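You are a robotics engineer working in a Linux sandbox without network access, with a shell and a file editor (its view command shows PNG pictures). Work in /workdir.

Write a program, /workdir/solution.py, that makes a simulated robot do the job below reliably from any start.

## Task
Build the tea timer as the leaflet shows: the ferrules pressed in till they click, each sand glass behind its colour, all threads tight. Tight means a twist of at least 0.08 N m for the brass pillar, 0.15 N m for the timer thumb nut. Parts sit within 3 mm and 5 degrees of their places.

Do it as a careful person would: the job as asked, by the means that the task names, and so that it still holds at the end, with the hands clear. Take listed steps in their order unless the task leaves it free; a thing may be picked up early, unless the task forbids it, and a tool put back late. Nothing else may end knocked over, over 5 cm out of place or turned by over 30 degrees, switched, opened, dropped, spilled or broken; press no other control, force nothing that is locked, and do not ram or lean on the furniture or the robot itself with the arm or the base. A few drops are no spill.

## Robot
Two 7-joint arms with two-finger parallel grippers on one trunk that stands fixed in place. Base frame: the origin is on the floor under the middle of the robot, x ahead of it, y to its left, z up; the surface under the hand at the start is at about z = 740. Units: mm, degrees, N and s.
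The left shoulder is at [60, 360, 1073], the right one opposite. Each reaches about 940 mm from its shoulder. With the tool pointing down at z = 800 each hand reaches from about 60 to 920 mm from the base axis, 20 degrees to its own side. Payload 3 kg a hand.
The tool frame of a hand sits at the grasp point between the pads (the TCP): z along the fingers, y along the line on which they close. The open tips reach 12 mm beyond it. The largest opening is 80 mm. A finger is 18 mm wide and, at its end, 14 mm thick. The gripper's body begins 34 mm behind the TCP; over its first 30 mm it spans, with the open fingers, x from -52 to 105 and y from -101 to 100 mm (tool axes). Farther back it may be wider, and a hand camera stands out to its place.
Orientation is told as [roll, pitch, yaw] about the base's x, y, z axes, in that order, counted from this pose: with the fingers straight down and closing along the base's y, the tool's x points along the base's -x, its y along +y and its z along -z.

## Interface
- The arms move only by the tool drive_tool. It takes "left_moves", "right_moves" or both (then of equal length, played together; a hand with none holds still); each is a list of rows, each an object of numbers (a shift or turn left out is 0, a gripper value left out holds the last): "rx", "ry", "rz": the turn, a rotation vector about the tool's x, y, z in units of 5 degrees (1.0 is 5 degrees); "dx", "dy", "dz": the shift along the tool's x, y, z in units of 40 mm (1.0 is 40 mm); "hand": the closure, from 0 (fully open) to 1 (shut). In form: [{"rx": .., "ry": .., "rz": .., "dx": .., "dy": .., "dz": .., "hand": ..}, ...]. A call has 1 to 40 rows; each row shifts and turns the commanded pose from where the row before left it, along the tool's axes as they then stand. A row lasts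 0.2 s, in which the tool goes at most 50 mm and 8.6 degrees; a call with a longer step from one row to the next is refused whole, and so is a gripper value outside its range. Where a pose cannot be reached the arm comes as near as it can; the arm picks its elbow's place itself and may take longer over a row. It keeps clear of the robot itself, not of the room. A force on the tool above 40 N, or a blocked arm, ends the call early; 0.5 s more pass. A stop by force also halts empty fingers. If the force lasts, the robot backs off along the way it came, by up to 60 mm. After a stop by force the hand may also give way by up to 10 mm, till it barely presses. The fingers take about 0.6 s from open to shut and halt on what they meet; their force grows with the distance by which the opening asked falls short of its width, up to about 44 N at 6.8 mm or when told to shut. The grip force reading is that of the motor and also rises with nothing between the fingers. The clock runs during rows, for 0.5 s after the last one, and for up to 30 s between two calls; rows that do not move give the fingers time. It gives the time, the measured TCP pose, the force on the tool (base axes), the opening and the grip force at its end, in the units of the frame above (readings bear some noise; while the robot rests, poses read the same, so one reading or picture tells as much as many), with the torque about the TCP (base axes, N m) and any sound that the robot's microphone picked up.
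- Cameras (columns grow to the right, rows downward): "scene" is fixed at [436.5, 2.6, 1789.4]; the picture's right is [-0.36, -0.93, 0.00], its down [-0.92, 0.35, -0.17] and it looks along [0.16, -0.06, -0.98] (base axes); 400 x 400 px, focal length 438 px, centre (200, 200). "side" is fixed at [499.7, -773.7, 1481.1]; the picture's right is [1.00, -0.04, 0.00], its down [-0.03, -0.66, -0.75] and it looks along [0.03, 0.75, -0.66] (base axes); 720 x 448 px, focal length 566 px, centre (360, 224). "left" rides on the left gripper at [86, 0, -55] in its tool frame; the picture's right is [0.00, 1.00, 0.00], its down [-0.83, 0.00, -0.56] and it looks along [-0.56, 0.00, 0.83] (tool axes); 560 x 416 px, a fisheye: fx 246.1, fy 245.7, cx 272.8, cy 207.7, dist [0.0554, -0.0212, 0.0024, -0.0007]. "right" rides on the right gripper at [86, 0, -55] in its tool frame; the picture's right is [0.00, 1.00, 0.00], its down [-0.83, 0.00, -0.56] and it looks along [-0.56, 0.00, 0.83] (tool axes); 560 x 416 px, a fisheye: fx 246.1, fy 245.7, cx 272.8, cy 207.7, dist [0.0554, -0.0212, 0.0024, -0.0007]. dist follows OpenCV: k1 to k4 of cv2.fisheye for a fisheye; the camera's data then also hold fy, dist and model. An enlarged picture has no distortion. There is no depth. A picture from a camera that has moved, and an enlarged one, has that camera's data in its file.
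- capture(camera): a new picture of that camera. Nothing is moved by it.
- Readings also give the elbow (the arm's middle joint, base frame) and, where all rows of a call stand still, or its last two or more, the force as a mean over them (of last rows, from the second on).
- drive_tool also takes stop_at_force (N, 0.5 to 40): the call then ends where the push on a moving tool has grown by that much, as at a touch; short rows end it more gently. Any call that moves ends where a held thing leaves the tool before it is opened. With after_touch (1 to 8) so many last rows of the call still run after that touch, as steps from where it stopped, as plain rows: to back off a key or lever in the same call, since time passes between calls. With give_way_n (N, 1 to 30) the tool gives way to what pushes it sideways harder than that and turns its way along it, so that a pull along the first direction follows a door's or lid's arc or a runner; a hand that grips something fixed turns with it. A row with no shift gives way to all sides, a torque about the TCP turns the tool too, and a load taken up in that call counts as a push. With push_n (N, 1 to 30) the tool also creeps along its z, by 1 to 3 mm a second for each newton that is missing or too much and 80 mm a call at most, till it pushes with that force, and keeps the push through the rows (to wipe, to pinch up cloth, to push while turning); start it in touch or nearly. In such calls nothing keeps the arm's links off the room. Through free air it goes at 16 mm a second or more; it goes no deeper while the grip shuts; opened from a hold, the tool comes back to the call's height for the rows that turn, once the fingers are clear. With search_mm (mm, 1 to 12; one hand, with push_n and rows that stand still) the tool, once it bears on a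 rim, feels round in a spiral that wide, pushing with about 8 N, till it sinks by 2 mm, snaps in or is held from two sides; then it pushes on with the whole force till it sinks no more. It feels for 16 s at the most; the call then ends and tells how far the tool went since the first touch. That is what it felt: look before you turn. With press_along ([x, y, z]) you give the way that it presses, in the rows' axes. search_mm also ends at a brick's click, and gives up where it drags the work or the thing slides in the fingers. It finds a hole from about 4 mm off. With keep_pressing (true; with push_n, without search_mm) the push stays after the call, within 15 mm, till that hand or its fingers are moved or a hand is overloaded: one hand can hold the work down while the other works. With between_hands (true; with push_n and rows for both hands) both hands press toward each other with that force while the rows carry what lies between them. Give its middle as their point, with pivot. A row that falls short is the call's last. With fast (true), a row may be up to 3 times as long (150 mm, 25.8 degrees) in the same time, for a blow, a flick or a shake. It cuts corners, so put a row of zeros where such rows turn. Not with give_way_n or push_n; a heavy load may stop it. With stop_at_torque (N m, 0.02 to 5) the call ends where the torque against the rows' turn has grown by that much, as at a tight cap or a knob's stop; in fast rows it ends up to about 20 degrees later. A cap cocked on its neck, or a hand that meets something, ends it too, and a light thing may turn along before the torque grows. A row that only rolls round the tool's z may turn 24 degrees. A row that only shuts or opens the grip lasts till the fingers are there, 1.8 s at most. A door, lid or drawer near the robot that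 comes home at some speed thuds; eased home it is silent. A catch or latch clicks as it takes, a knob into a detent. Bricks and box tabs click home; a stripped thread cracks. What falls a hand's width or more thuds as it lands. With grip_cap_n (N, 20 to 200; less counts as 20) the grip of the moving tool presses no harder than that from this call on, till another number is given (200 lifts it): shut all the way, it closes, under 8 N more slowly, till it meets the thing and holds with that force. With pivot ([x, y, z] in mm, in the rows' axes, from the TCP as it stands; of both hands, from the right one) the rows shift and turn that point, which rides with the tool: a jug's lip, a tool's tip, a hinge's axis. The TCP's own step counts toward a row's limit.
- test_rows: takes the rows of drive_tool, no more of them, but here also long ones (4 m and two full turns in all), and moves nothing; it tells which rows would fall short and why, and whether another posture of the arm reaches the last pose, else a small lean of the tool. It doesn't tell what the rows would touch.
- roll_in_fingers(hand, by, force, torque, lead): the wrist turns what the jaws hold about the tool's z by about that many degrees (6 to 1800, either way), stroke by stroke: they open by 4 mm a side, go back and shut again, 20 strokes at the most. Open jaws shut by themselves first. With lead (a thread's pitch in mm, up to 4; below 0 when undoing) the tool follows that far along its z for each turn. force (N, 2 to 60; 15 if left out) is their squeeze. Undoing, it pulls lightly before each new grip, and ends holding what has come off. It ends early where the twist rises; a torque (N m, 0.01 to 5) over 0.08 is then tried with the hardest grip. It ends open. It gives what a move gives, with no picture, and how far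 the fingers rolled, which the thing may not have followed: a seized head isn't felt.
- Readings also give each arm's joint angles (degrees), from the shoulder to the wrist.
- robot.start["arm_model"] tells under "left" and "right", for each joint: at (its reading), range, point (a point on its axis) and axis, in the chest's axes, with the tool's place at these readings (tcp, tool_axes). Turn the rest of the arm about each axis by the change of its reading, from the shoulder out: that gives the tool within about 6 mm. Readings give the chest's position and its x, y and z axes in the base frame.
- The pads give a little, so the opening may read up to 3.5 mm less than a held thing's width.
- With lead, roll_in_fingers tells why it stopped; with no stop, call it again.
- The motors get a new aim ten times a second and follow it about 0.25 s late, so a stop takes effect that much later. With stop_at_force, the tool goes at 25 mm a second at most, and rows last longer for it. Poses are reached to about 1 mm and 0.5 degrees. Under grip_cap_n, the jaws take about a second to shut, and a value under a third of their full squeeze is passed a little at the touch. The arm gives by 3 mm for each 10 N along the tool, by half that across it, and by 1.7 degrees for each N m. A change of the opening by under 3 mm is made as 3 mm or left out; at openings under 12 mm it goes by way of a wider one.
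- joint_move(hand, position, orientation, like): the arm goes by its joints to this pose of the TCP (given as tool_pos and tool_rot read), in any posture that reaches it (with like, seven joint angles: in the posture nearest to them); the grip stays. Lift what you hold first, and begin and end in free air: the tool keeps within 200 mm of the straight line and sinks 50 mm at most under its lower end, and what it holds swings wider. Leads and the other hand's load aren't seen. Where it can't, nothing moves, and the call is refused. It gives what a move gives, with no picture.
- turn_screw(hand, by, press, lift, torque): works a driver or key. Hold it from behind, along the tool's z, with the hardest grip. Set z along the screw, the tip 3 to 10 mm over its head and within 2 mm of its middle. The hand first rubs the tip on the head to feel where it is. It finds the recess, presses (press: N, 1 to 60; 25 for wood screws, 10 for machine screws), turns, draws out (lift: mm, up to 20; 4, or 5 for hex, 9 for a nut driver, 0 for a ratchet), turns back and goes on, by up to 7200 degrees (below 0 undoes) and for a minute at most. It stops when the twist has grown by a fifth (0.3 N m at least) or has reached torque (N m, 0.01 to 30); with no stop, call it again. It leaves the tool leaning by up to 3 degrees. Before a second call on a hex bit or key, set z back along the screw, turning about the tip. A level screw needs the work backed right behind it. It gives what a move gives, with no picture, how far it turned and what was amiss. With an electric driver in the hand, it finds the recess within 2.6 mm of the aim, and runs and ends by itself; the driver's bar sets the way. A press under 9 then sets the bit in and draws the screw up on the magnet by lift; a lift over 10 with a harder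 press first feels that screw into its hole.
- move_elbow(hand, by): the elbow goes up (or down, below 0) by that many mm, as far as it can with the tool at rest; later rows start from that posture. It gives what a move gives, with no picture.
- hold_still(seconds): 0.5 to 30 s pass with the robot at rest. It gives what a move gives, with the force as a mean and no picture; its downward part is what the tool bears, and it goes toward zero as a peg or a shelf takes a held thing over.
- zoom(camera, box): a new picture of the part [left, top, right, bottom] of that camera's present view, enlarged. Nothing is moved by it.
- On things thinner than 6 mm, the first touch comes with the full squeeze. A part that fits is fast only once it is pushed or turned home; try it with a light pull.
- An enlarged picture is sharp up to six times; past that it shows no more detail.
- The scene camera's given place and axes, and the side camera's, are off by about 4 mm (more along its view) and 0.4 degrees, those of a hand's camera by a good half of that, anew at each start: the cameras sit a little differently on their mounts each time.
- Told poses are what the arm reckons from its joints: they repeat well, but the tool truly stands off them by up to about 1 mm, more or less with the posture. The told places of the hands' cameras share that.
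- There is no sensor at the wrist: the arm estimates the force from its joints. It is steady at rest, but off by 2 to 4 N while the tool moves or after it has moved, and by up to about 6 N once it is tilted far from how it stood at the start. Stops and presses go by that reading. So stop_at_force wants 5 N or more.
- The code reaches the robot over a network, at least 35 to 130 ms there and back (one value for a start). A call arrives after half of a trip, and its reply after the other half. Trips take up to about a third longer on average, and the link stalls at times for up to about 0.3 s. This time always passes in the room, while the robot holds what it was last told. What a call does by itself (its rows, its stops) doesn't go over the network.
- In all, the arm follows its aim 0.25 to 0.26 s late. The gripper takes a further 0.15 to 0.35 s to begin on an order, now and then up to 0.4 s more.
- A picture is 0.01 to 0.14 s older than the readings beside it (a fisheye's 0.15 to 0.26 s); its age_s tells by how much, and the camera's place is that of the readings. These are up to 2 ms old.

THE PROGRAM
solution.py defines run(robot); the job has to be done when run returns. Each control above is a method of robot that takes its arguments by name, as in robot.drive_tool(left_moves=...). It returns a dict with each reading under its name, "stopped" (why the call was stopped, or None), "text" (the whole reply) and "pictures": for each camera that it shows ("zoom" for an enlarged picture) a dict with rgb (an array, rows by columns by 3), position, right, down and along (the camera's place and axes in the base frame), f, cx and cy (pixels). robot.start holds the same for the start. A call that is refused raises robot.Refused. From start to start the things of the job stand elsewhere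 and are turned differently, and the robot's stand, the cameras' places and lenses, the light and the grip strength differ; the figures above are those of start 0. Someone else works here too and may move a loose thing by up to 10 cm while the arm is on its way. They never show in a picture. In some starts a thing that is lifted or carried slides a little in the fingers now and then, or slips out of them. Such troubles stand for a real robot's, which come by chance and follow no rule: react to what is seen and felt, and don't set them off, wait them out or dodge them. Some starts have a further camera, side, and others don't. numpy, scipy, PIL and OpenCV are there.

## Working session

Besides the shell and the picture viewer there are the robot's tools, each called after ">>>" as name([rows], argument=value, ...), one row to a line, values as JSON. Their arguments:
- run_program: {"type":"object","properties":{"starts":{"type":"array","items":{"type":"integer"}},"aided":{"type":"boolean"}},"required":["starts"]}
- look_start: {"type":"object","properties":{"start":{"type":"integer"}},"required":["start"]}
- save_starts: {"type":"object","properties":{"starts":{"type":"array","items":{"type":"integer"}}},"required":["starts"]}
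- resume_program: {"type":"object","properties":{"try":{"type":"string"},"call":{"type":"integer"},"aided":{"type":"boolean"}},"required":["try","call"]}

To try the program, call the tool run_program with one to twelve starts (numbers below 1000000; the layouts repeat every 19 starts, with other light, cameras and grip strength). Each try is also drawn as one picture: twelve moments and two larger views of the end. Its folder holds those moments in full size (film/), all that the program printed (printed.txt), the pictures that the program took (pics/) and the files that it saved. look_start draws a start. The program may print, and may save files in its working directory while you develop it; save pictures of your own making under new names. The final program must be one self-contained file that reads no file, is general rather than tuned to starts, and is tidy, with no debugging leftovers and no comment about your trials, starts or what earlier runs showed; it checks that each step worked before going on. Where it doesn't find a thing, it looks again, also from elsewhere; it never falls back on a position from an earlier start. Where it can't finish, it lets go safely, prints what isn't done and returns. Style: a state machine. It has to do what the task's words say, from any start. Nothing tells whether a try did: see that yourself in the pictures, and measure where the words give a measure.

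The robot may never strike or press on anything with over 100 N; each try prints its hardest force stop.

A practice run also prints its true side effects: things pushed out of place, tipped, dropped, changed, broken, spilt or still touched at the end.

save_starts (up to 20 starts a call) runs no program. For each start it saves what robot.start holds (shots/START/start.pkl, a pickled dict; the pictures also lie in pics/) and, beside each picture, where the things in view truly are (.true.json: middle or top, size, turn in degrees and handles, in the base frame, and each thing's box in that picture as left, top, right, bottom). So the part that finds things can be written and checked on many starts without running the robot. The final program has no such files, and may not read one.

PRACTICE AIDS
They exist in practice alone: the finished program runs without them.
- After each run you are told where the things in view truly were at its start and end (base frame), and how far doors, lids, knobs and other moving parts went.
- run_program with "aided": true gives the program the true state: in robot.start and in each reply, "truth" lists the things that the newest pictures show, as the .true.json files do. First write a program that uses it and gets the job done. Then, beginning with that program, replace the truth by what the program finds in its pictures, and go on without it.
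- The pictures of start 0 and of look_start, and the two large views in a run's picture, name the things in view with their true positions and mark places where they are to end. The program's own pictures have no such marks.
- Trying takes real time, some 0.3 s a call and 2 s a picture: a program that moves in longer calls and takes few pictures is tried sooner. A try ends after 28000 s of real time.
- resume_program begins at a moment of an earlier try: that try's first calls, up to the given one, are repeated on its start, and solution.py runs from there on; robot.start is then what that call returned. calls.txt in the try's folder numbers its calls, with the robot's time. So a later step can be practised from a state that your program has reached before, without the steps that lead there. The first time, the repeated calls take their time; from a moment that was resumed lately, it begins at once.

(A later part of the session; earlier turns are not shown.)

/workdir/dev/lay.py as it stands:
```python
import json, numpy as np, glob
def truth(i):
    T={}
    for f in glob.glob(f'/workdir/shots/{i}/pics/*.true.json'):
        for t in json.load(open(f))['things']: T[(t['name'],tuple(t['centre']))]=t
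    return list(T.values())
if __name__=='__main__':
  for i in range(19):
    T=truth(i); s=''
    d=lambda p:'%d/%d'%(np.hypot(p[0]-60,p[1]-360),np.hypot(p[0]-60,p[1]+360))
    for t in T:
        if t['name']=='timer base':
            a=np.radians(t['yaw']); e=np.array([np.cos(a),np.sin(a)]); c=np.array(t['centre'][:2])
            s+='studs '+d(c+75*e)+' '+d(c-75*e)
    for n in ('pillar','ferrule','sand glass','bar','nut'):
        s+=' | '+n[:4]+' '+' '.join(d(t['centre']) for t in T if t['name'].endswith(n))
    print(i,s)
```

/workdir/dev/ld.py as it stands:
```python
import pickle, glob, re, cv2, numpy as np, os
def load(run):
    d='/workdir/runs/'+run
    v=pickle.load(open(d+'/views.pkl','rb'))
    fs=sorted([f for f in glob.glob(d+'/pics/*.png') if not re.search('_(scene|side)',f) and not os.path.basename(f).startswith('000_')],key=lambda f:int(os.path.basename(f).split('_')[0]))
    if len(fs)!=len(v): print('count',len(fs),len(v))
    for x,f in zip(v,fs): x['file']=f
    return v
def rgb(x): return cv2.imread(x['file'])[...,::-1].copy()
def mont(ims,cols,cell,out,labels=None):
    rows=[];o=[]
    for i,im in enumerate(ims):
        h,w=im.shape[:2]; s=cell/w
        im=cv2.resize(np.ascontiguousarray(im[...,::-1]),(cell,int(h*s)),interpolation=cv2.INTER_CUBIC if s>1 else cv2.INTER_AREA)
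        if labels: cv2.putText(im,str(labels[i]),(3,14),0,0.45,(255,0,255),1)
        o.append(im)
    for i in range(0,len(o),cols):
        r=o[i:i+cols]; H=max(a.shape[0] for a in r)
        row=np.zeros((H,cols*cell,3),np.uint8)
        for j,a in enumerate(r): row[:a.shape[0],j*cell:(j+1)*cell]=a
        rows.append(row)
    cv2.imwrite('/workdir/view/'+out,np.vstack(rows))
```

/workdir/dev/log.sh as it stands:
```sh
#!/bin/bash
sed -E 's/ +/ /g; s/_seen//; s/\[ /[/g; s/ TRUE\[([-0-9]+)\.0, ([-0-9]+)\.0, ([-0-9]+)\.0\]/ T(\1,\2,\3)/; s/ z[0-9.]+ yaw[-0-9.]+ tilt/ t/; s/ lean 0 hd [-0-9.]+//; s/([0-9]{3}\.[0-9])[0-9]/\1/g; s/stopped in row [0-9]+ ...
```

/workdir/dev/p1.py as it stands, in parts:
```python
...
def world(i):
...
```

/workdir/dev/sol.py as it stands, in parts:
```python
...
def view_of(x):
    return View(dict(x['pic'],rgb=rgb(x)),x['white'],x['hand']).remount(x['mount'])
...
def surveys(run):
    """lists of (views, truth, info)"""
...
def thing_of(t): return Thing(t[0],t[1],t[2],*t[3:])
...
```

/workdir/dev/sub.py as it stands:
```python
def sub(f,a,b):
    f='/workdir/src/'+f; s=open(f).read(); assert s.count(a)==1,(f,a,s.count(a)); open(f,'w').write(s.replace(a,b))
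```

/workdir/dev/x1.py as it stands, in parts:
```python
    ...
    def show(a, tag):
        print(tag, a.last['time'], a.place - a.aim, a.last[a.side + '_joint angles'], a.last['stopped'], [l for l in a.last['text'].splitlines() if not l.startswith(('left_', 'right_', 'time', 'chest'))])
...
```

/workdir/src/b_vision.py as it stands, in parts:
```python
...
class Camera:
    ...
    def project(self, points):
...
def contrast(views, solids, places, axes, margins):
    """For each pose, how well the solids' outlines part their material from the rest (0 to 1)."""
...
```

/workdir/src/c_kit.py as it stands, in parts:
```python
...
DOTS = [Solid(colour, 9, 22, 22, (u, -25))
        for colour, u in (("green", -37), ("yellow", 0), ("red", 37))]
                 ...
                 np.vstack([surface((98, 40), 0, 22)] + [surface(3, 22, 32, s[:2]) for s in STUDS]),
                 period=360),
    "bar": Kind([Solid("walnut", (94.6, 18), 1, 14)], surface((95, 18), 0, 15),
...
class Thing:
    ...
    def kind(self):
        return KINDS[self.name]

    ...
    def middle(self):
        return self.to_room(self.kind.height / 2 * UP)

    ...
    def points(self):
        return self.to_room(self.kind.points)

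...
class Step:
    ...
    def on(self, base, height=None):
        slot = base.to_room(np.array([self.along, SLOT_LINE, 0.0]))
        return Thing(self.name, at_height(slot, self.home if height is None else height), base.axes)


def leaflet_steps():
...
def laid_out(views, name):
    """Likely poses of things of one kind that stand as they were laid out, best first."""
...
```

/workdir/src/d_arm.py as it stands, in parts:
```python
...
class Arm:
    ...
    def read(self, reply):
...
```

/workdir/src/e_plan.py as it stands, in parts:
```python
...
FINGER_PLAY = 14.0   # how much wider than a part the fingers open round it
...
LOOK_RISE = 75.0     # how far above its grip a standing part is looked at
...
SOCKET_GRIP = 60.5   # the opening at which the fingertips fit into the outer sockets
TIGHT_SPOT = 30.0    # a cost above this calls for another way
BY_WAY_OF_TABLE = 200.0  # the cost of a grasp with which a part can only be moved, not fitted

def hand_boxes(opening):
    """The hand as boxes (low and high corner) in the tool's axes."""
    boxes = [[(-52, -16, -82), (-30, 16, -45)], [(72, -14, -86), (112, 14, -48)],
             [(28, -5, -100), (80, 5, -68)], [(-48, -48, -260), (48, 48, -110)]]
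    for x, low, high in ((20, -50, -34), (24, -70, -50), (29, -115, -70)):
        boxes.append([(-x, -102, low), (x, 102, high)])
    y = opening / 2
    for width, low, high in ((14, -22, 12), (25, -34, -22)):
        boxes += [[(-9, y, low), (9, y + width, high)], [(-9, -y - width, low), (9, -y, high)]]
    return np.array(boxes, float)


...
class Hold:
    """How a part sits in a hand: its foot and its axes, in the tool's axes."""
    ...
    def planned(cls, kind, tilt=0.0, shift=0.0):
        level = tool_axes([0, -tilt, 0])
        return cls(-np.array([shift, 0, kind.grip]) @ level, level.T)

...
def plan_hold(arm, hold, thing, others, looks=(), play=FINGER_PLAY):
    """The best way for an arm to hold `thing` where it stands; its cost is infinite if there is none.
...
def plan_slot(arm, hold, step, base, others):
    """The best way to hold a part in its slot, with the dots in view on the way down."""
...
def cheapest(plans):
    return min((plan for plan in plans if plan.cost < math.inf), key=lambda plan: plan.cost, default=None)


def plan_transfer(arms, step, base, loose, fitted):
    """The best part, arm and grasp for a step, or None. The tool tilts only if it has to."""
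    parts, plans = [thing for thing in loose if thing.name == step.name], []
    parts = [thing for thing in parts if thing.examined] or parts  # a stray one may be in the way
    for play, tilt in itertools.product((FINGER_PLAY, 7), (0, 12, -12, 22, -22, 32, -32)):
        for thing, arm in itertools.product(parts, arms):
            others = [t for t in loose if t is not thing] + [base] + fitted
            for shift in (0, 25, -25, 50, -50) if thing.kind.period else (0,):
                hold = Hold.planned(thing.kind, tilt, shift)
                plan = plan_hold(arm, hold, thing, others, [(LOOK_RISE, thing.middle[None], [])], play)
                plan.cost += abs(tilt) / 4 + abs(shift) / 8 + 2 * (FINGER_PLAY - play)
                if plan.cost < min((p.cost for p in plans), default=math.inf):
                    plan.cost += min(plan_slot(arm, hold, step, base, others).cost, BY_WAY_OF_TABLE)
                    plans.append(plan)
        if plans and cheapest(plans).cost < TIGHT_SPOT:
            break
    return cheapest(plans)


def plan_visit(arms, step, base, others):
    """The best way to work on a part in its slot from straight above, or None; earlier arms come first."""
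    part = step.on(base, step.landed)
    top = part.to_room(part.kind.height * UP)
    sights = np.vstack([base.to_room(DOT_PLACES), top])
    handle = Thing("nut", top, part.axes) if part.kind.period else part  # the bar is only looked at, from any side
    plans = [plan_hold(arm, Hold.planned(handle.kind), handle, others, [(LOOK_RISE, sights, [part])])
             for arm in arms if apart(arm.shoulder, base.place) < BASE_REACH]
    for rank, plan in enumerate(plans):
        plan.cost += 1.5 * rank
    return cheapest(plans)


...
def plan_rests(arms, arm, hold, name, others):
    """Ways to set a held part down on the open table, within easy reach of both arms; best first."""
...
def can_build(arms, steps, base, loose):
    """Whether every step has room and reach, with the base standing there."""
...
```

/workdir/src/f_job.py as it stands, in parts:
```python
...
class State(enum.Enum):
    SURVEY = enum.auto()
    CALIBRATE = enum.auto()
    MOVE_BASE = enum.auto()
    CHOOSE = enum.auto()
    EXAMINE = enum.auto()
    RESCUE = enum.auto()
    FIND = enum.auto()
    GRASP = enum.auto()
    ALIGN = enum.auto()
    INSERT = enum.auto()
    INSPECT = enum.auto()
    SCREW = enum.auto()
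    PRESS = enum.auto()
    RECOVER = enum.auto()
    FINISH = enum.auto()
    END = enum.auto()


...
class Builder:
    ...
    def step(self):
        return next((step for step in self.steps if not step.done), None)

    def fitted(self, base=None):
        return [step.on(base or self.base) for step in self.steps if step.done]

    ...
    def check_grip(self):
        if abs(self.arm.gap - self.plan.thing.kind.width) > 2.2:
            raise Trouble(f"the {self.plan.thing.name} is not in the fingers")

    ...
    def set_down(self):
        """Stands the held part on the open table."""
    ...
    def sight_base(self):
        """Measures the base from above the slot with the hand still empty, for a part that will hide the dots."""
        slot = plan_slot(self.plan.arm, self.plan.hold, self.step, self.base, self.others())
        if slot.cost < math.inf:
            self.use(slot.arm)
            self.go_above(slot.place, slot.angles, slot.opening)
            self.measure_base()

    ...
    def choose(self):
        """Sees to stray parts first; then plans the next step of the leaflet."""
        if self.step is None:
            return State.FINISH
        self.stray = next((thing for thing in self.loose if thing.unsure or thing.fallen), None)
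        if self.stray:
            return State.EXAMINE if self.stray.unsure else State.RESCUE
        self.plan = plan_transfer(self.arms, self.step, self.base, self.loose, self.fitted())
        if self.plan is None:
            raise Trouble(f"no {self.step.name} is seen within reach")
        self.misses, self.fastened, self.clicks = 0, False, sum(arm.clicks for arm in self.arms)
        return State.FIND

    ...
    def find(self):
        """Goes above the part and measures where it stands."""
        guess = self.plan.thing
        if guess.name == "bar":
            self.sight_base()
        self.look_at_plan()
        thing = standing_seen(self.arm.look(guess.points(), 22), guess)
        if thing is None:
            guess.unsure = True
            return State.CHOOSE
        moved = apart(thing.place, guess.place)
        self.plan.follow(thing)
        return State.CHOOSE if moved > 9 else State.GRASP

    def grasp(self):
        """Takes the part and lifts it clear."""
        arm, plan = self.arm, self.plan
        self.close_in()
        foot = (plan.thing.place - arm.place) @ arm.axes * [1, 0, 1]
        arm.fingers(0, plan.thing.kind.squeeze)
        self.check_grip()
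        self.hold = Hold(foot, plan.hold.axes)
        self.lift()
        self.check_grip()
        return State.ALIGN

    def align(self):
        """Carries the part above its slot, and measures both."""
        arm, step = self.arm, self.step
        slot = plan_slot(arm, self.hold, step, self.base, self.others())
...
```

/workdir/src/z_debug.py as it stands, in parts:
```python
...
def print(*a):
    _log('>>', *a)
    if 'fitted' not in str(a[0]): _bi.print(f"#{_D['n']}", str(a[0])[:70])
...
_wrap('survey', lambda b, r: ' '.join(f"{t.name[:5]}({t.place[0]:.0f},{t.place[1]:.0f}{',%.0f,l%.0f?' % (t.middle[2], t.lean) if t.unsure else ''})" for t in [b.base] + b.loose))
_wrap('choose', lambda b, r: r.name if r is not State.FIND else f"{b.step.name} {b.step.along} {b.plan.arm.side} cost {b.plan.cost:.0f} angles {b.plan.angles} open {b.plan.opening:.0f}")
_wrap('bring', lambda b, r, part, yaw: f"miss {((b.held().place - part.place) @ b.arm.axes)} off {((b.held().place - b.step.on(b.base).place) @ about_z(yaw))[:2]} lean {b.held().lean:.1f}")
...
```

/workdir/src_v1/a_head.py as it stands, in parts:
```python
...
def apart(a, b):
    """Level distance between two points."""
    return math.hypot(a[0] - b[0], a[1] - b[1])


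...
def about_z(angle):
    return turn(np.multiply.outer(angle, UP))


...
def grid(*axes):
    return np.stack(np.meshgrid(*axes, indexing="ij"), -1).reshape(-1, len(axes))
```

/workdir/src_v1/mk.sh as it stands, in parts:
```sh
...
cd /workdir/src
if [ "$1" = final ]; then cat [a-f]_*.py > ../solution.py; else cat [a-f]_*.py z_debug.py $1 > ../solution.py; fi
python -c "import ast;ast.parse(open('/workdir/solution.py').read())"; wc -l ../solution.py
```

```bash
cd /workdir; dev/log.sh 023_start100 | awk '/bar fitted/{f=1} f' | head -48 | cut -c1-200
```

```text
>> bar fitted
 #476 980s inspect: CHOOSE right
 #476 980s choose: nut -78.0 right cost 3 angles [0. 0. -15.] open 35
 #480 standing: nut mid[542.9 -23.16 748.6 ] z740.1 sc0.84
 #488 base: [705.5 -90.5 ] 163.8 sc0.95
 #490 held: foot [-1.13 0. 15.2 ] -> [-0.68 -0.51 15.62] turn [0.05 -0.43 0. ] gap 21.3 mid[779.0 -117.8 912.8] sc[0.81 0.74 0. 0. ]
 #493 base: [705.4 -90.76] 163.8 sc0.95
 #495 1005s bring: miss [0.11 -0.08 0.52] off [-0.12 -0.08] lean 0.3
 #496 1007 drive p[778.1, -117.3, 880.4] F[-1.2, 0.0, 2.5] gap 21.3 TOUCH row 8 
 #497 1009s insert: INSPECT
 #502 base: [706.2 -90.7 ] 164.4 sc0.79
 #502 sunk: nut mid[779.7 -117.5 872.5] z864.1 sc0.79
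 #502 1012s inspect: SCREW right
 #506 1079 roll_ p[778.9, -118.1, 877.7] F[0.2, 1.1, 1.4] gap 34.6 950.0 
 #507 1141 roll_ p[778.6, -118.3, 874.9] F[0.2, 1.6, 3.0] gap 34.6 900.0 
 #508 1187 roll_ p[778.3, -118.8, 873.9] F[0.4, 0.3, 0.8] gap 33.8 364.0 TIGHT 
 #510 1189 drive p[778.4, -118.8, 873.9] F[0.0, -0.3, 0.7] gap 20.9 TWIST 
 #517 base: [706.1 -91.06] 164.2 sc0.77
 #517 sunk: nut mid[779.4 -118.0 866.7] z858.2 sc0.77
>> nut fitted
 #517 1198s inspect: CHOOSE right
 #517 1198s choose: nut 78.0 right cost 31 angles [0. 32. 110.] open 35
 #519 1207 drive p[581.1, -64.9, 867.1] F[-1.1, -2.8, 3.0] gap 36.1 TOUCH row 13 
 #520 1208 drive p[581.0, -64.6, 866.9] F[0.2, 0.1, 0.7] gap 36.1 TOUCH row 3 
>> find: the right arm was stopped: the force on the tool changed by as much as was asked; the commanded pose now lies on the row's line, as far along as the tool got
 #546 1242s survey: base(706,-91) nut(582,-65) board(752,-238) holde(834,157) leafl(960,-200)
 #546 1242s calibrate: CHOOSE
 #546 1242s choose: nut 78.0 right cost 43 angles [0. 32. 110.] open 35
 #548 1254 drive p[581.5, -64.2, 866.9] F[0.0, -0.4, 2.7] gap 35.3 TOUCH row 13 
 #549 1255 drive p[581.3, -64.3, 866.8] F[-0.4, 1.6, 2.6] gap 35.3 TOUCH row 3 
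>> find: the right arm was stopped: the force on the tool changed by as much as was asked; the commanded pose now lies on the row's line, as far along as the tool got
 #575 1289s survey: base(706,-91) nut(582,-65) board(752,-238) holde(834,157) leafl(960,-200)
 #575 1289s calibrate: CHOOSE
 #575 1289s choose: nut 78.0 left cost 43 angles [0. 32. -135.] open 28
 #579 standing: nut mid[583.1 -67.82 748.5] z740.1 sc0.92
 #581 1307 drive p[583.0, -68.1, 774.9] F[-0.6, -1.9, 0.8] gap 27.7 TOUCH row 5 
 #582 1308 drive p[583.2, -68.3, 775.0] F[-0.2, 0.3, 1.4] gap 27.7 TOUCH row 3 
>> grasp: the left arm was stopped: the force on the tool changed by as much as was asked; the commanded pose now lies on the row's line, as far along as the tool got
 #608 1344s survey: base(706,-91) nut(583,-68) board(752,-238) holde(834,157) leafl(960,-200)
 #608 1344s calibrate: CHOOSE
 #608 1344s choose: nut 78.0 right cost 64 angles [0. 22. 120.] open 35
 #610 1355 drive p[583.6, -67.1, 868.2] F[0.0, 1.8, 1.4] gap 35.7 TOUCH row 13 
 #611 1356 drive p[583.3, -66.9, 867.9] F[-2.1, 1.3, -0.4] gap 35.7 TOUCH row 3 
>> find: the right arm was stopped: the force on the tool changed by as much as was asked; the commanded pose now lies on the row's line, as far along as the tool got
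 #637 1393s survey: base(706,-91) nut(583,-68) board(752,-238) holde(834,157) leafl(960,-200)
 #637 1393s calibrate: CHOOSE
 #637 1393s choose: nut 78.0 right cost 76 angles [0. 22. 120.] open 35
 #639 1405 drive p[582.7, -67.9, 867.7] F[0.3, -2.0, 1.4] gap 35.0 TOUCH row 13 
```

```bash
cd /workdir; dev/log.sh 023_start106 | awk '/#38[0-9]/{f=1} f' | head -24 | cut -c1-220; for r in runs/023_*; do dev/log.sh $(basename $r) | grep -E "roll_|TWIST|>> (nut|pillar) fitted" | sed -E 's/ #[0-9]+ [0-9]+ (roll_|drive) p\[[^]]*, ([0-9.]+)\] F\[[^]]*\] gap [0-9.]+ / /; s/>> (nut|pillar) fitted/|/' | cut -c1-60 | tr -d '\n' | cut -c1-900; echo; done
```

```text
 #382 838s bring: miss [0.21 -0.18 0.94] off [-0.21 -0.18] lean 0.2
 #383 844 drive p[453.1, -82.1, 857.5] F[-0.6, 2.9, 2.1] gap 35.5 TOUCH row 22 
 #384 845s insert: INSPECT
 #389 base: [453.6 -87.91] 10.18 sc0.92
 #389 sunk: bar mid[452.8 -82.03 850.9] z843.4 sc0.92
>> bar fitted
 #389 850s inspect: CHOOSE right
 #389 850s choose: nut -78.0 right cost 2 angles [0. 0. 30.] open 35
 #393 standing: nut mid[557.4 -279.3 748.5] z740.0 sc0.85
 #397 865 drive p[557.3, -279.8, 781.8] F[-0.9, 2.6, -1.0] gap 0.0 the held thing left the tool; the commanded pose is now the measured one 
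>> grasp: the part slipped out of the right hand
>> survey: the base is not seen
 #447 937s survey: base(454,-88) nut(726,-9) board(706,-211) holde(690,310) nut(557,-280,748,l0?) leafl(890,-60)
 #447 937s calibrate: CHOOSE
 #447 937s choose: EXAMINE
 #460 examine_views: nut mid[557.2 -279.3 748.5 ] z740.0 sc0.83 way 0.242
 #460 957s choose: nut -78.0 right cost 2 angles [0. 0. 5.] open 35
 #464 standing: nut mid[556.9 -279.3 748.6] z740.1 sc0.72
 #472 base: [453.8 -87.91] 10.10 sc1.00
 #474 held: foot [-1.01 -0. 16.26] -> [-0.75 0.25 15.96] turn [-0.04 0.15 -0. ] gap 20.7 mid[376.5 -95.8 912.1] sc[0.75 0.76 0.01 0. ]
 #477 base: [453.8 -87.83] 10.14 sc1.00
 #479 988s bring: miss [0.16 0.3 -0.55] off [-0.17 0.3 ] lean 0.3
 #480 990 drive p[375.3, -96.7, 884.4] F[0.9, 1.6, -0.8] gap 20.7 TOUCH row 6 
 #481 992 drive p[375.6, -97.0, 881.6] F[-1.1, 1.2, -1.1] gap 20.7 TOUCH row 4 
 1030.0  396.0 TIGHT  TWIST | 1060.0  364.0 TIGHT  TWIST | 950.0  900.0  364.0 TIGHT  TWIST |

 1010.0  415.0 TIGHT  TWIST | 1030.0  390.0 TIGHT  TWIST | 1100.0  900.0  247.0 TIGHT  TWIST | 1070.0  900.0  209.0 TIGHT  TWIST |

 1100.0  312.0 TIGHT  TWIST | 1100.0  311.0 TIGHT  TWIST | 1100.0  900.0  598.0 TIGHT | 1100.0  900.0  900.0  TWIST |

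 1040.0  389.0 TIGHT  TWIST | 1100.0  312.0 TIGHT  TWIST | 1040.0  900.0  661.0 TIGHT | 1150.0  900.0  109.0 TIGHT  TWIST |

 1040.0  404.0 TIGHT  TWIST | 1020.0  415.0 TIGHT  TWIST | 1070.0  900.0  273.0 TIGHT  TWIST | 1080.0  900.0  364.0 TIGHT  TWIST |

 1040.0  389.0 TIGHT  TWIST | 1080.0  312.0 TIGHT  TWIST | 1040.0  900.0  376.0 TIGHT  TWIST | 1140.0  900.0  185.0 TIGHT  TWIST |

 1020.0  411.0 TIGHT  TWIST | 1060.0  535.0 TIGHT  TWIST | 1010.0  910.0  599.0 TIGHT  TWIST | 1020.0  900.0  433.0 TIGHT  TWIST |

 1030.0  389.0 TIGHT  TWIST | 1050.0  364.0 TIGHT  TWIST | 1100.0  890.0  283.0 TIGHT  TWIST | 960.0  900.0  452.0 TIGHT  TWIST |
```

```bash
cd /workdir; cat > dev/f1.py <<'EOF'
exec(open('/workdir/dev/sol.py').read())
X=load('023_start100')
x=[x for x in X if x['caller']=='survey'][3]; v=view_of(x); im=rgb(x); tcp,tool,gap=v.hand
S=3; im=cv2.resize(im,None,fx=S,fy=S,interpolation=cv2.INTER_CUBIC)
for z in (12,4,-4,-12,-20,-28):
    for w in (0,10,14,18,22,26):
        for s in (1,-1):
            u=v.project(tcp+tool@np.array([9,s*(gap/2+w),z]))*S
            cv2.circle(im,(int(u[0]),int(u[1])),3,(255,0,0) if w==14 else (0,255,255) if w<26 else (0,255,0),-1)
print(gap,im.shape)
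cv2.imwrite('/workdir/view/show.png',im[600:1248,250:1400,::-1])
EOF
python dev/f1.py
```

```text
80.2 (1248, 1680, 3)
```

View /workdir/view/show.png

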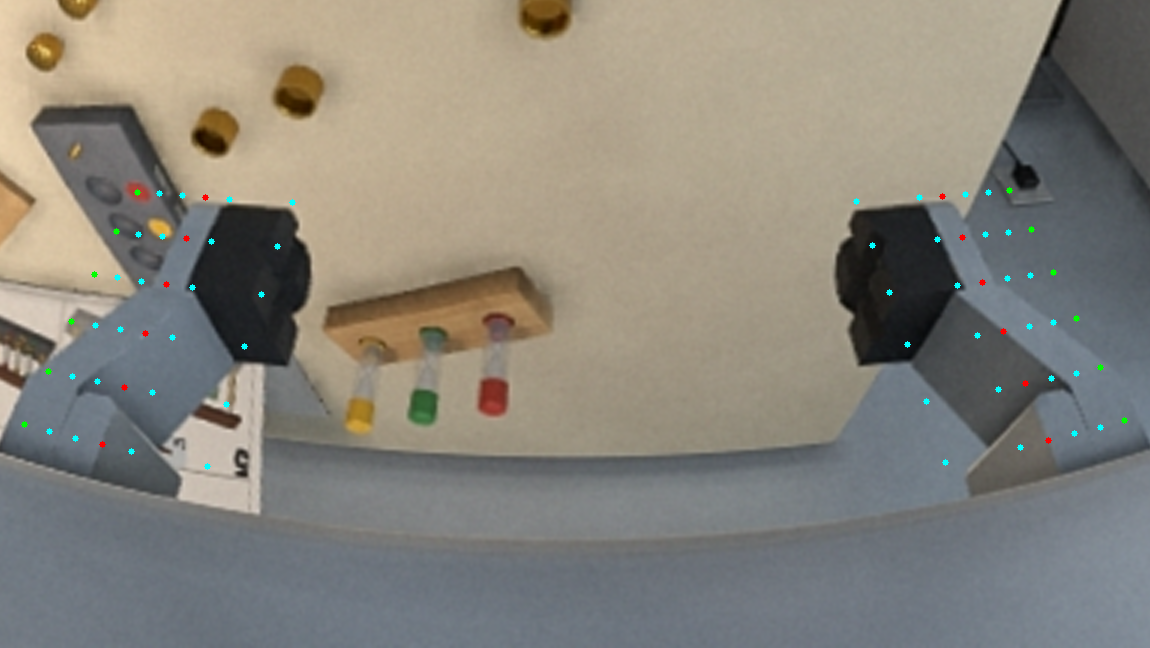

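```bash
cd /workdir; cat dev/p1.py; python dev/p1.py > /tmp/p_old.txt; python - <<'EOF'
exec(open('/workdir/dev/sub.py').read())
sub('e_plan.py','((14, -22, 12), (25, -34, -22))','((14, -5, 12), (20, -11, -5), (27, -34, -11))')
EOF
python dev/p1.py > /tmp/p_new.txt; cut -c1-200 /tmp/p_old.txt; echo; cut -c1-200 /tmp/p_new.txt
```

```text
import time,pickle,sys
exec(open('/workdir/dev/sol.py').read())
from lay import truth
class FakeRobot: pass
def tname(t):
    n=t['name'].split(); return n[0]+' glass' if n[-1]=='glass' else n[-1]
def world(i):
    st=pickle.load(open(f'/workdir/shots/{i}/start.pkl','rb')); r=FakeRobot(); r.start=st
    arms=[Arm(r,s) for s in('right','left')]; T=[]
    for t in truth(i)+truth(i+19):
        n=tname(t)
        if n in KINDS and n!='leaflet' and not any(x.name==n and apart(x.place,t['centre'])<5 for x in T): T.append(Thing(n,at_height(t['centre'],KINDS[n].rest),about_z(t['yaw'])))
    p,a,_=laid_out([View(st['pictures']['scene'])],'leaflet')[0]; T.append(Thing('leaflet',p,a))
    base=[t for t in T if t.name=='base'][0]; T.remove(base)
    return arms,base,T
tl=lambda p:-tool_angles(p.hold.axes.T,0)[1]
if __name__=='__main__':
  for i in range(19):
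    arms,base,loose=world(i); fitted=[]; t0=time.time()
    s='d%s leaf%s'%([round(apart(a.shoulder,base.place)) for a in arms],loose[-1].place[:2].round())
    if not can_build(arms,leaflet_steps(),base,loose):
        m=plan_base_move(arms,leaflet_steps(),base,loose)
        s+=' MOVE '+(str((m[0].side,round(m[1]),(m[2].place-base.place)[:2],wrap(m[2].yaw-base.yaw),m[3])) if m else 'none')+' %.1fs\n  '%(time.time()-t0)
        if m: base=m[2]
    for step in leaflet_steps():
        p=plan_transfer(arms,step,base,loose,fitted)
        if p is None: s+=f' {step.name[:3]}:--'; loose.remove([t for t in loose if t.name==step.name][0])
        else: s+=f' {step.name[:1]}:{p.arm.side[0]}{p.cost:.0f}'+(f't{tl(p):.0f}' if abs(tl(p))>1 else '')+(f's{p.hold.foot[0]:.0f}' if step.name=='bar' and abs(p.hold.foot[0])>10 else ''); loose.remove(p.thing)
        fitted.append(step.on(base))
    print(i,s,'%.1fs'%(time.time()-t0))
0 d[467, 675] leaf[950.  60.] p:r0 p:r0 f:r28 f:l12 f:l28 g:l1 y:l0 r:l0 b:r4 n:l2 n:r2 1.4s
1 d[515, 641] leaf[970. -80.] p:r0 p:r0 f:r28 f:r12 f:l29 g:l1 y:l1 r:l1 b:r4 n:r2 n:r3 1.3s
2 d[727, 805] leaf[990. -60.] p:r2 p:r0 f:r28 f:r12 f:r28 g:l9t22 y:l6t12 r:l2 b:r4 n:r5 n:l2 1.1s
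3 d[606, 653] leaf[910.  80.] p:r0 p:r0 f:r28 f:r12 f:l29 g:l0 y:l0 r:l1 b:r4 n:r2 n:r2 1.2s
4 d[636, 794] leaf[ 900. -100.] p:r0 p:r0 f:r28 f:r12 f:r28 g:l2 y:r4t12 r:l9t12 b:r4 n:r2 n:r2 1.2s
5 d[736, 786] leaf[ 950. -180.] MOVE ('right', 94, array([-12., -24.]), -30.0, np.float64(6.0)) 6.8s
   p:r2 p:r0 f:r29 f:r12 f:l29 g:l9t12 y:l8t22 r:l3 b:r4 n:r4 n:l21 7.3s
6 d[722, 793] leaf[1000.  -80.] p:r0 p:r2 f:r28 f:r12 f:r20t-12 g:l6t12 y:l5 r:l3 b:r4 n:r2 n:r4 1.6s
7 d[718, 637] leaf[920.  80.] p:r2 p:l2 f:l28 f:l12 f:r28 g:l1 y:l0 r:l1 b:l4 n:l2 n:l2 1.5s
8 d[755, 645] leaf[990. 120.] p:r0 p:r7t12 f:l28 f:l12 f:l29 g:l0 y:l1 r:l1 b:l4 n:r2 n:l16t22 1.2s
9 d[593, 463] leaf[ 960. -100.] p:r0 p:r1 f:r28 f:l12 f:l28 g:l1 y:l0 r:l0 b:r4 n:r2 n:r2 1.3s
10 d[736, 711] leaf[990. -80.] p:r0 p:r4t12 f:r28 f:l12 f:l29 g:l1 y:l0 r:l1 b:r4 n:r2 n:r6t12 1.2s
11 d[478, 598] leaf[890. -60.] p:r0 p:r0 f:r28 f:r12 f:l29 g:l1 y:l1 r:l1 b:r4 n:r2 n:r3 1.1s
12 d[691, 643] leaf[1030.   40.] p:r4 p:r5t12 f:l28 f:l12 f:l28 g:l1 y:l0 r:l0 b:r4 n:l2 n:r2 1.3s
13 d[751, 702] leaf[940.  60.] p:r0 p:r5t12 f:r28 f:r12 f:l30 g:l1 y:l0 r:l0 b:r4 n:r2 n:l2 1.4s
14 d[710, 749] leaf[950.   0.] p:r0 p:r3 f:r28 f:r12 f:l29 g:l1 y:l1 r:l1 b:r4 n:r2 n:r6 0.9s
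15 d[567, 575] leaf[920.  40.] p:r0 p:r0 f:r28 f:r12 f:l29 g:l0 y:l1 r:l1 b:r4 n:r2 n:r2 1.3s
16 d[579, 678] leaf[920.  80.] p:r0 p:r0 f:l28 f:l12 f:r28 g:l1 y:l0 r:l1 b:r4 n:l2 n:l2 1.3s
17 d[775, 820] leaf[1050.   20.] MOVE ('right', 98, array([-84., -24.]), 0.0, np.float64(6.0)) 2.2s
   p:r1 p:r3 f:r29 f:l14 f:l28 g:l5t12 y:l7 r:l6t12 b:r4 n:r7 n:l10 2.5s
18 d[668, 849] leaf[ 980. -120.] p:r0 p:r0 f:r28 f:r12 f:r29 g:r4t12 y:r1 r:r8t12 b:r4 n:r2 n:r2 0.7s

0 d[467, 675] leaf[950.  60.] p:r0 p:r0 f:r29 f:l12 f:l29 g:l1 y:l0 r:l0 b:r4 n:l2 n:r2 1.2s
1 d[515, 641] leaf[970. -80.] p:r0 p:r0 f:r28 f:r13 f:l29 g:l1 y:l1 r:l1 b:r4 n:r2 n:r3 1.5s
2 d[727, 805] leaf[990. -60.] p:r2 p:r0 f:r29 f:r13 f:r29 g:l9t22 y:l6t12 r:l2 b:r4 n:r5 n:l2 1.1s
3 d[606, 653] leaf[910.  80.] p:r0 p:r0 f:r28 f:r13 f:l29 g:l0 y:l1 r:l1 b:r4 n:r2 n:r2 1.0s
4 d[636, 794] leaf[ 900. -100.] p:r0 p:r0 f:r29 f:r13 f:r29 g:l2 y:r5t12 r:l9t12 b:r4 n:r2 n:r2 0.9s
5 d[736, 786] leaf[ 950. -180.] MOVE ('right', 94, array([-12., -24.]), -30.0, np.float64(6.0)) 5.6s
   p:r2 p:r0 f:r29 f:r13 f:l29 g:l9t12 y:l9t22 r:l3 b:r4 n:r4 n:l21 6.0s
6 d[722, 793] leaf[1000.  -80.] p:r0 p:r2 f:r28 f:r13 f:r22t-12 g:l6t12 y:l5 r:l4 b:r4 n:r2 n:r4 1.2s
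7 d[718, 637] leaf[920.  80.] p:r2 p:l2 f:l28 f:l12 f:r29 g:l1 y:l1 r:l1 b:l4 n:l2 n:l2 1.2s
8 d[755, 645] leaf[990. 120.] p:r0 p:r7t12 f:l28 f:l13 f:l29 g:l0 y:l1 r:l1 b:l4 n:r2 n:l16t22 1.0s
9 d[593, 463] leaf[ 960. -100.] p:r0 p:r1 f:r28 f:l13 f:l29 g:l1 y:l1 r:l1 b:r4 n:r2 n:r3 1.1s
10 d[736, 711] leaf[990. -80.] p:r0 p:r4t12 f:r28 f:l13 f:l29 g:l1 y:l1 r:l1 b:r4 n:r2 n:r7t12 1.0s
11 d[478, 598] leaf[890. -60.] p:r0 p:r0 f:r28 f:r12 f:l29 g:l1 y:l1 r:l1 b:r5 n:r2 n:r4 0.9s
12 d[691, 643] leaf[1030.   40.] p:r4 p:r5t12 f:l29 f:l12 f:l29 g:l1 y:l1 r:l1 b:r4 n:l2 n:r2 1.1s
13 d[751, 702] leaf[940.  60.] p:r0 p:r5t12 f:r29 f:r13 f:l27t-12 g:l1 y:l1 r:l1 b:r4 n:r2 n:l2 1.2s
14 d[710, 749] leaf[950.   0.] p:r0 p:r3 f:r29 f:r12 f:l29 g:l1 y:l1 r:l1 b:r4 n:r2 n:r6 1.0s
15 d[567, 575] leaf[920.  40.] p:r0 p:r0 f:r28 f:r13 f:l29 g:l1 y:l1 r:l1 b:r4 n:r2 n:r2 1.3s
16 d[579, 678] leaf[920.  80.] p:r0 p:r0 f:l29 f:l13 f:r29 g:l1 y:l1 r:l1 b:r4 n:l2 n:l2 1.3s
17 d[775, 820] leaf[1050.   20.] MOVE ('right', 98, array([-84., -24.]), 0.0, np.float64(6.0)) 2.3s
   p:r1 p:r3 f:r29 f:l15 f:l29 g:l6t12 y:l7 r:l6t12 b:r4 n:r8 n:l10 2.6s
18 d[668, 849] leaf[ 980. -120.] p:r0 p:r0 f:r28 f:r12 f:r29 g:r4t12 y:r1 r:r9t12 b:r4 n:r2 n:r2 0.7s
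```

```bash
cd /workdir; cat > dev/p2.py <<'EOF'
exec(open('/workdir/dev/p1.py').read().split("if __name__")[0])
for i in range(19):
    arms,base,loose=world(i); o=[]
    for t in loose:
        if t.kind.grip:
            l=np.abs((t.points()-base.place)@base.axes)[:,:2]-(98,40); d=np.linalg.norm(np.maximum(l,0),axis=1).min()
            if d<65: o.append(f"{t.name[:3]} {d:.0f}")
    print(i,o,end='; ')
EOF
python dev/p2.py; echo; dev/log.sh 023_start106 | grep -n "survey" | cut -c1-200; for r in runs/01[89]_* runs/023_*; do grep -hE "^>> (grasp|find|align|insert|inspect|screw|press|rescue|examine|survey|choose|calib|move)" $r/log.txt | cut -c1-60 | sort | uniq -c | sed "s/^/$(basename $r)/" | head -3; done
```

```text
0 ['bar 48']; 1 ['bar 50', 'nut 30']; 2 []; 3 ['pil 59', 'fer 40']; 4 []; 5 ['nut 38', 'fer 45']; 6 ['yel 63', 'pil 58', 'nut 49']; 7 ['nut 60', 'pil 62']; 8 ['fer 59', 'fer 48']; 9 ['fer 41']; 10 ['fer 56']; 11 ['bar 28']; 12 []; 13 ['pil 60', 'fer 30']; 14 ['bar 60']; 15 ['nut 32', 'fer 61']; 16 ['fer 49']; 17 ['bar 64']; 18 []; 
2: #23 32s survey: base(453,-88) bar(606,-145) pilla(703,-171) pilla(709,-250) ferru(527,73) ferru(487,204) ferru(578,246) green(690,309) red g(724,353) yello(655,267) nut(726,-9) nut(557,-278) board(
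150:>> survey: the base is not seen
151: #447 937s survey: base(454,-88) nut(726,-9) board(706,-211) holde(690,310) nut(557,-280,748,l0?) leafl(890,-60)
197:>> END t=1425 undone 0 surveys 3 mem 231MB
018_start17      1 >> grasp: the ferrule is not in the fingers
018_start17      1 >> grasp: the left arm was stopped: stopped in row 3 (left h
018_start5      1 >> grasp: the bar is not in the fingers
018_start5      1 >> grasp: the left arm was stopped: stopped in row 2 (left h
018_start5     10 >> grasp: the left arm was stopped: stopped in row 3 (left h
018_start7      9 >> examine: no bar lies where one was thought to be
018_start7      1 >> examine: no nut lies where one was thought to be
018_start7      1 >> grasp: the ferrule is not in the fingers
018_start8      1 >> grasp: the pillar is not in the fingers
019_start42      1 >> align: the part slipped out of the right hand
019_start42      1 >> grasp: the part slipped out of the right hand
019_start48      1 >> screw: the nut does not get tight
019_start5      1 >> grasp: the ferrule is not in the fingers
019_start5      1 >> screw: the nut does not get tight
019_start51      1 >> grasp: the pillar is not in the fingers
019_start56      2 >> grasp: the part slipped out of the right hand
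019_start7      8 >> examine: no bar lies where one was thought to be
019_start7      1 >> examine: no nut lies where one was thought to be
019_start7      1 >> grasp: the part slipped out of the right hand
019_start8      1 >> grasp: the ferrule is not in the fingers
019_start8      1 >> grasp: the part slipped out of the left hand
019_start8      1 >> insert: the nut does not go into its slot
023_start100      1 >> find: the right arm was stopped: stopped in row 2 (right 
023_start100      9 >> find: the right arm was stopped: stopped in row 3 (right 
023_start100      1 >> grasp: the ferrule is not in the fingers
023_start103      1 >> grasp: the ferrule is not in the fingers
023_start104      1 >> align: the pillar is not in the fingers
023_start106      1 >> grasp: the part slipped out of the right hand
023_start106      1 >> survey: the base is not seen
023_start107      1 >> grasp: the ferrule is not in the fingers
```

```bash
cd /workdir; cat > dev/sv4.py <<'EOF'
exec(open('/workdir/dev/sol.py').read())
for run in sys.argv[1:]:
  for views,T,xs in surveys(run):
    known=[thing_of(t) for t in xs[0]['things']]
    b=[t for t in known if t.name=='base']
    if not b: continue
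    b=b[0]; nudges=grid([-3,0,3],[-3,0,3],[0.0])
    print(run,xs[0]['n'],xs[0]['step'],'known %.2f'%contrast(views,b.kind.solids,b.place+nudges,b.axes,(3.5,)).max(),'dots %.2f'%contrast(views,DOTS,b.place+nudges,b.axes,(3.5,)).max(),
      'each',np.array([contrast([v],DOTS,b.place+nudges,b.axes,(3.5,)).max() for v in views]),[(p[:2].round(),round(s,2)) for p,a,s in laid_out(views,'base')[:2]])
EOF
python dev/sv4.py 023_start106 019_start8 019_start48 019_start5 018_start17 2>&1 | cut -c1-260; python dev/sv4.py 023_start100 | head -5 | cut -c1-260
```

```text
023_start106 407 ('nut', np.float64(-78.0)) known 0.38 dots 0.37 each [0.01 1.   0.   0.   0.21 0.41 0.53] [(array([454., -87.]), np.float64(0.41)), (array([ 383., -122.]), np.float64(0.3))]
023_start106 430 ('nut', np.float64(-78.0)) known 0.50 dots 0.52 each [0.01 1.   0.28 1.   0.37 0.   0.01] [(array([453., -88.]), np.float64(0.53)), (array([ 381., -120.]), np.float64(0.22))]
019_start8 210 ('ferrule', 0) known 0.82 dots 0.89 each [0.84 0.99 1.   1.   0.69 1.   0.95] [(array([654., 106.]), np.float64(0.84)), (array([582., 103.]), np.float64(0.26))]
019_start8 258 ('ferrule', 0) known 0.80 dots 0.87 each [0.84 0.95 0.98 1.   0.67 1.   0.92] [(array([654., 106.]), np.float64(0.84)), (array([583., 105.]), np.float64(0.25))]
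019_start8 561 ('nut', np.float64(78.0)) known 0.66 dots 0.72 each [0.82 0.54 1.   0.97 0.31 0.4  0.99] [(array([654., 105.]), np.float64(0.71)), (array([580., 104.]), np.float64(0.24))]
019_start8 756 ('nut', np.float64(78.0)) known 0.69 dots 0.77 each [0.82 0.99 0.45 1.   0.16 0.81 0.99] [(array([653., 106.]), np.float64(0.73)), (array([583.,  50.]), np.float64(0.23))]
019_start48 566 ('nut', np.float64(-78.0)) known 0.62 dots 0.67 each [0.05 0.99 1.   1.   0.   0.86 0.1 ] [(array([686.,  26.]), np.float64(0.65)), (array([616.,  40.]), np.float64(0.2))]
019_start5 98 ('pillar', np.float64(-78.0)) known -0.01 dots -0.01 each [ 0.03  0.    0.    0.   -0.01  0.    0.  ] [(array([730., -52.]), np.float64(0.84)), (array([793., -22.]), np.float64(0.26))]
019_start5 243 ('ferrule', 0) known 0.75 dots 0.82 each [0.37 0.   1.   1.   0.   0.98 0.8 ] [(array([730., -53.]), np.float64(0.77)), (array([ 782., -104.]), np.float64(0.26))]
019_start5 514 ('nut', np.float64(-78.0)) known 0.41 dots 0.40 each [ 0.12  0.49  0.83 -0.    0.89  0.93  0.02] [(array([729., -55.]), np.float64(0.44)), (array([ 772., -107.]), np.float64(0.17))]
018_start17 97 ('pillar', np.float64(-78.0)) known 0.01 dots 0.00 each [0. 0. 0. 0. 0. 0. 0.] [(array([684., -74.]), np.float64(0.94)), (array([761., -58.]), np.float64(0.25))]
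018_start17 203 ('ferrule', -37) known 0.84 dots 0.92 each [0.82 0.27 1.   1.   0.97 1.   1.  ] [(array([684., -74.]), np.float64(0.89)), (array([697.,  -3.]), np.float64(0.25))]
018_start17 595 ('nut', np.float64(78.0)) known 0.72 dots 0.79 each [0.81 0.34 0.87 1.   0.96 0.57 1.  ] [(array([684., -74.]), np.float64(0.77)), (array([758., -46.]), np.float64(0.28))]
023_start100 97 ('pillar', np.float64(-78.0)) known -0.00 dots 0.00 each [0. 0. 0. 0. 0. 0. 0.] [(array([706., -90.]), np.float64(0.91)), (array([786., -52.]), np.float64(0.27))]
023_start100 250 ('ferrule', 0) known 0.78 dots 0.86 each [0.67 0.43 1.   0.92 0.34 0.99 0.99] [(array([706., -92.]), np.float64(0.88)), (array([ 775., -114.]), np.float64(0.31))]
023_start100 529 ('nut', np.float64(78.0)) known 0.66 dots 0.72 each [0.62 0.42 0.47 0.98 0.96 0.87 1.  ] [(array([705., -93.]), np.float64(0.7)), (array([786., -54.]), np.float64(0.24))]
023_start100 558 ('nut', np.float64(78.0)) known 0.72 dots 0.79 each [0.62 0.19 0.85 0.99 0.89 0.98 0.99] [(array([705., -93.]), np.float64(0.75)), (array([788., -58.]), np.float64(0.26))]
023_start100 591 ('nut', np.float64(78.0)) known 0.56 dots 0.60 each [0.62 0.76 0.29 0.   0.97 0.99 1.  ] [(array([706., -93.]), np.float64(0.61)), (array([ 776., -112.]), np.float64(0.18))]
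```

```bash
cd /workdir; cat > /tmp/e.py <<'EOF'
exec(open('/workdir/dev/sub.py').read())
s=open('/workdir/src/e_plan.py').read()
a=s.index('def plan_transfer'); b=s.index('def plan_visit')
s=s[:a]+'''def plan_pick(arms, parts, around, onward=lambda plan, others: 0.0):
    """The best of these parts to take, with arm and grasp; or None. The tool tilts only if it has to.

    `onward` gives the cost of what is to follow a grasp.
    """
    plans, easy = [], False
    for play, tilt in itertools.product((FINGER_PLAY, 7), (0, 12, -12, 22, -22, 32, -32)):
        for thing, arm in itertools.product(parts, arms):
            others = [t for t in around if t is not thing]
            for shift in (0, 25, -25, 50, -50) if thing.kind.period else (0,):
                hold = Hold.planned(thing.kind, tilt, shift)
                plan = plan_hold(arm, hold, thing, others, [(LOOK_RISE, thing.middle[None], [])], play)
                own = plan.cost + abs(tilt) / 4 + abs(shift) / 8 + 2 * (FINGER_PLAY - play)
                if own < min((p.cost for p in plans), default=math.inf):
                    plan.cost = own + onward(plan, others)
                    plans.append(plan)
                    easy = easy or own < EASY_GRASP and plan.cost < TIGHT_SPOT
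        if easy:
            break
    return cheapest(plans)


def plan_transfer(arms, step, base, loose, fitted):
    """The best part, arm and grasp for a step, or None."""
    parts = [thing for thing in loose if thing.name == step.name]
    parts = [thing for thing in parts if thing.examined] or parts  # a stray one may be in the way
    return plan_pick(arms, parts, loose + [base] + fitted,
                     lambda plan, others: min(plan_slot(plan.arm, plan.hold, step, base, others).cost, BY_WAY_OF_TABLE))


def plan_early_pick(arms, steps, base, loose):
    """A grasp for a low part that the growing timer would shut in before its turn comes; or None."""
    around = loose + [base] + [step.on(base) for step in steps if step.done]
    coming = [step.on(base) for step in steps if not step.done]
    for thing in loose:
        before = list(itertools.takewhile(lambda part: part.name != thing.name, coming))
        if before and thing.kind.grip and not thing.kind.slender and apart(thing.place, base.place) < 200:
            now, later = plan_pick(arms, [thing], around), plan_pick(arms, [thing], around + before)
            if now and (later is None or later.cost > now.cost + EASY_GRASP):
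                return now
    return None


'''+s[b:]
open('/workdir/src/e_plan.py','w').write(s)
sub('e_plan.py','''TIGHT_SPOT = 30.0    # a cost above this calls for another way
''','''EASY_GRASP = 12.0    # below this cost, a grasp has room to spare
TIGHT_SPOT = 30.0    # a cost above this calls for another way
''')
sub('f_job.py','''        self.plan = plan_transfer(self.arms, self.step, self.base, self.loose, self.fitted())
''','''        self.plan = (plan_early_pick(self.arms, self.steps, self.base, self.loose)
                     or plan_transfer(self.arms, self.step, self.base, self.loose, self.fitted()))
''')
sub('f_job.py','''        if guess.name == "bar":
            self.sight_base()''','''        if guess.name == self.step.name == "bar":
            self.sight_base()''')
sub('f_job.py','''        self.check_grip()
        return State.ALIGN

''','''        self.check_grip()
        return State.ALIGN if plan.thing.name == self.step.name else State.SET_ASIDE

    def set_aside(self):
        """Puts a part that was taken early where it can be reached later."""
        self.set_down()
        return State.CHOOSE

''')
sub('f_job.py','''    ALIGN = enum.auto()
''','''    SET_ASIDE = enum.auto()
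    ALIGN = enum.auto()
''')
sub('c_kit.py','''                 period=360),''','''                 period=360, likely=0.33),''')
sub('z_debug.py','''f"{b.step.name} {b.step.along} {b.plan.arm.side}''','''f"{b.step.name} {b.step.along} {b.plan.thing.name if b.plan.thing.name != b.step.name else ''} {b.plan.arm.side}''')
EOF
python /tmp/e.py && src/mk.sh; python - <<'EOF'
s=open('/workdir/dev/p1.py').read()
s=s.replace("    for step in leaflet_steps():\n","    steps=leaflet_steps()\n    for step in steps:\n        e=plan_early_pick(arms,steps,base,loose)\n        if e:\n            s+=f' EARLY({e.thing.name},{e.cost:.0f})'; loose.remove(e.thing); loose.append(next(plan_rests(arms,e.arm,e.hold,e.thing.name,loose+[base]+fitted)).thing)\n        step.done=True\n")
open('/workdir/dev/p1.py','w').write(s)
EOF
python dev/p1.py | cut -c1-200
```

```text
1824 ../solution.py
0 d[467, 675] leaf[950.  60.] p:r0 p:r0 f:r29 f:l12 f:l29 g:l1 y:l0 r:l0 b:r4 n:l2 n:r2 1.8s
1 d[515, 641] leaf[970. -80.] p:r0 p:r0 f:r28 f:r13 f:l29 g:l1 y:l1 r:l1 b:r4 n:r2 n:r3 1.8s
2 d[727, 805] leaf[990. -60.] p:r2 p:r0 f:r29 f:r13 f:r29 g:l9t22 y:l6t12 r:l2 b:r4 n:r5 n:l2 1.0s
3 d[606, 653] leaf[910.  80.] p:r0 p:r0 f:r28 f:r13 f:l29 g:l0 y:l1 r:l1 b:r4 n:r2 n:r2 1.2s
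4 d[636, 794] leaf[ 900. -100.] p:r0 p:r0 f:r29 f:r13 f:r29 g:l2 y:r5t12 r:l9t12 b:r4 n:r2 n:r2 1.2s
5 d[736, 786] leaf[ 950. -180.] MOVE ('right', 94, array([-12., -24.]), -30.0, np.float64(6.0)) 6.8s
   p:r2 p:r0 f:r29 f:r13 f:l29 g:l9t12 y:l9t22 r:l3 b:r4 n:r4 n:l8t12 9.9s
6 d[722, 793] leaf[1000.  -80.] p:r0 p:r2 f:r28 f:r13 f:r22t-12 g:l6t12 y:l5 r:l4 b:r4 n:r2 n:r4 2.1s
7 d[718, 637] leaf[920.  80.] p:r2 p:l2 f:l28 f:l12 f:r29 g:l1 y:l1 r:l1 b:l4 n:l2 n:l2 2.6s
8 d[755, 645] leaf[990. 120.] p:r0 p:r7t12 f:l28 f:l13 f:l29 g:l0 y:l1 r:l1 b:l4 n:r2 n:l16t22 2.5s
9 d[593, 463] leaf[ 960. -100.] p:r0 p:r1 f:r28 f:l13 f:l29 g:l1 y:l1 r:l1 b:r4 n:r2 n:r3 1.3s
10 d[736, 711] leaf[990. -80.] p:r0 p:r4t12 f:r28 f:l13 f:l29 g:l1 y:l1 r:l1 b:r4 n:r2 n:r7t12 1.3s
11 d[478, 598] leaf[890. -60.] p:r0 p:r0 f:r28 f:r12 f:l29 g:l1 y:l1 r:l1 b:r5 n:r2 n:r4 1.2s
12 d[691, 643] leaf[1030.   40.] p:r4 p:r5t12 f:l29 f:l12 f:l29 g:l1 y:l1 r:l1 b:r4 n:l2 n:r2 1.9s
13 d[751, 702] leaf[940.  60.] p:r0 p:r5t12 f:r29 f:r13 f:l27t-12 g:l1 y:l1 r:l1 b:r4 n:r2 n:l2 1.9s
14 d[710, 749] leaf[950.   0.] p:r0 p:r3 f:r29 f:r12 f:l29 g:l1 y:l1 r:l1 b:r4 n:r2 n:r6 1.4s
15 d[567, 575] leaf[920.  40.] p:r0 p:r0 f:r28 f:r13 f:l29 g:l1 y:l1 r:l1 b:r4 n:r2 n:r2 2.9s
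16 d[579, 678] leaf[920.  80.] p:r0 p:r0 f:l29 f:l13 f:r29 g:l1 y:l1 r:l1 b:r4 n:l2 n:l2 2.9s
17 d[775, 820] leaf[1050.   20.] MOVE ('right', 98, array([-84., -24.]), 0.0, np.float64(6.0)) 2.9s
   p:r1 p:r3 f:r29 f:l15 f:l29 g:l6t12 y:l7 r:l6t12 b:r4 n:r8 n:l10 4.6s
18 d[668, 849] leaf[ 980. -120.] p:r0 p:r0 f:r28 f:r12 f:r29 g:r4t12 y:r1 r:r9t12 b:r4 n:r2 n:r2 1.4s
```

```bash
cd /workdir; cat > dev/p3.py <<'EOF'
exec(open('/workdir/dev/p1.py').read().split("if __name__")[0])
arms,base,loose=world(5); base=Thing('base',np.array([705.5,-90.5,740]),about_z(163.8))
print(can_build(arms,leaflet_steps(),base,loose))
steps=leaflet_steps(); fitted=[]; s=''
for step in steps:
    e=plan_early_pick(arms,steps,base,loose)
    if e:
        r=next(plan_rests(arms,e.arm,e.hold,e.thing.name,[t for t in loose if t is not e.thing]+[base]+fitted))
        s+=f' EARLY({e.thing.name},{e.cost:.0f})->{r.thing.place}'; loose.remove(e.thing); loose.append(r.thing)
    p=plan_transfer(arms,step,base,loose,fitted); step.done=True
    s+=f' {step.name[:1]}:{p.arm.side[0]}{p.cost:.0f}'; loose.remove(p.thing); fitted.append(step.on(base))
print(s)
EOF
python dev/p3.py
```

```text
False
 EARLY(nut,1)->[420.  40. 740.] p:r1 p:r0 f:r29 f:r13 f:l30 g:l9 y:l9 r:l3 b:r4 n:r3 n:l2
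```

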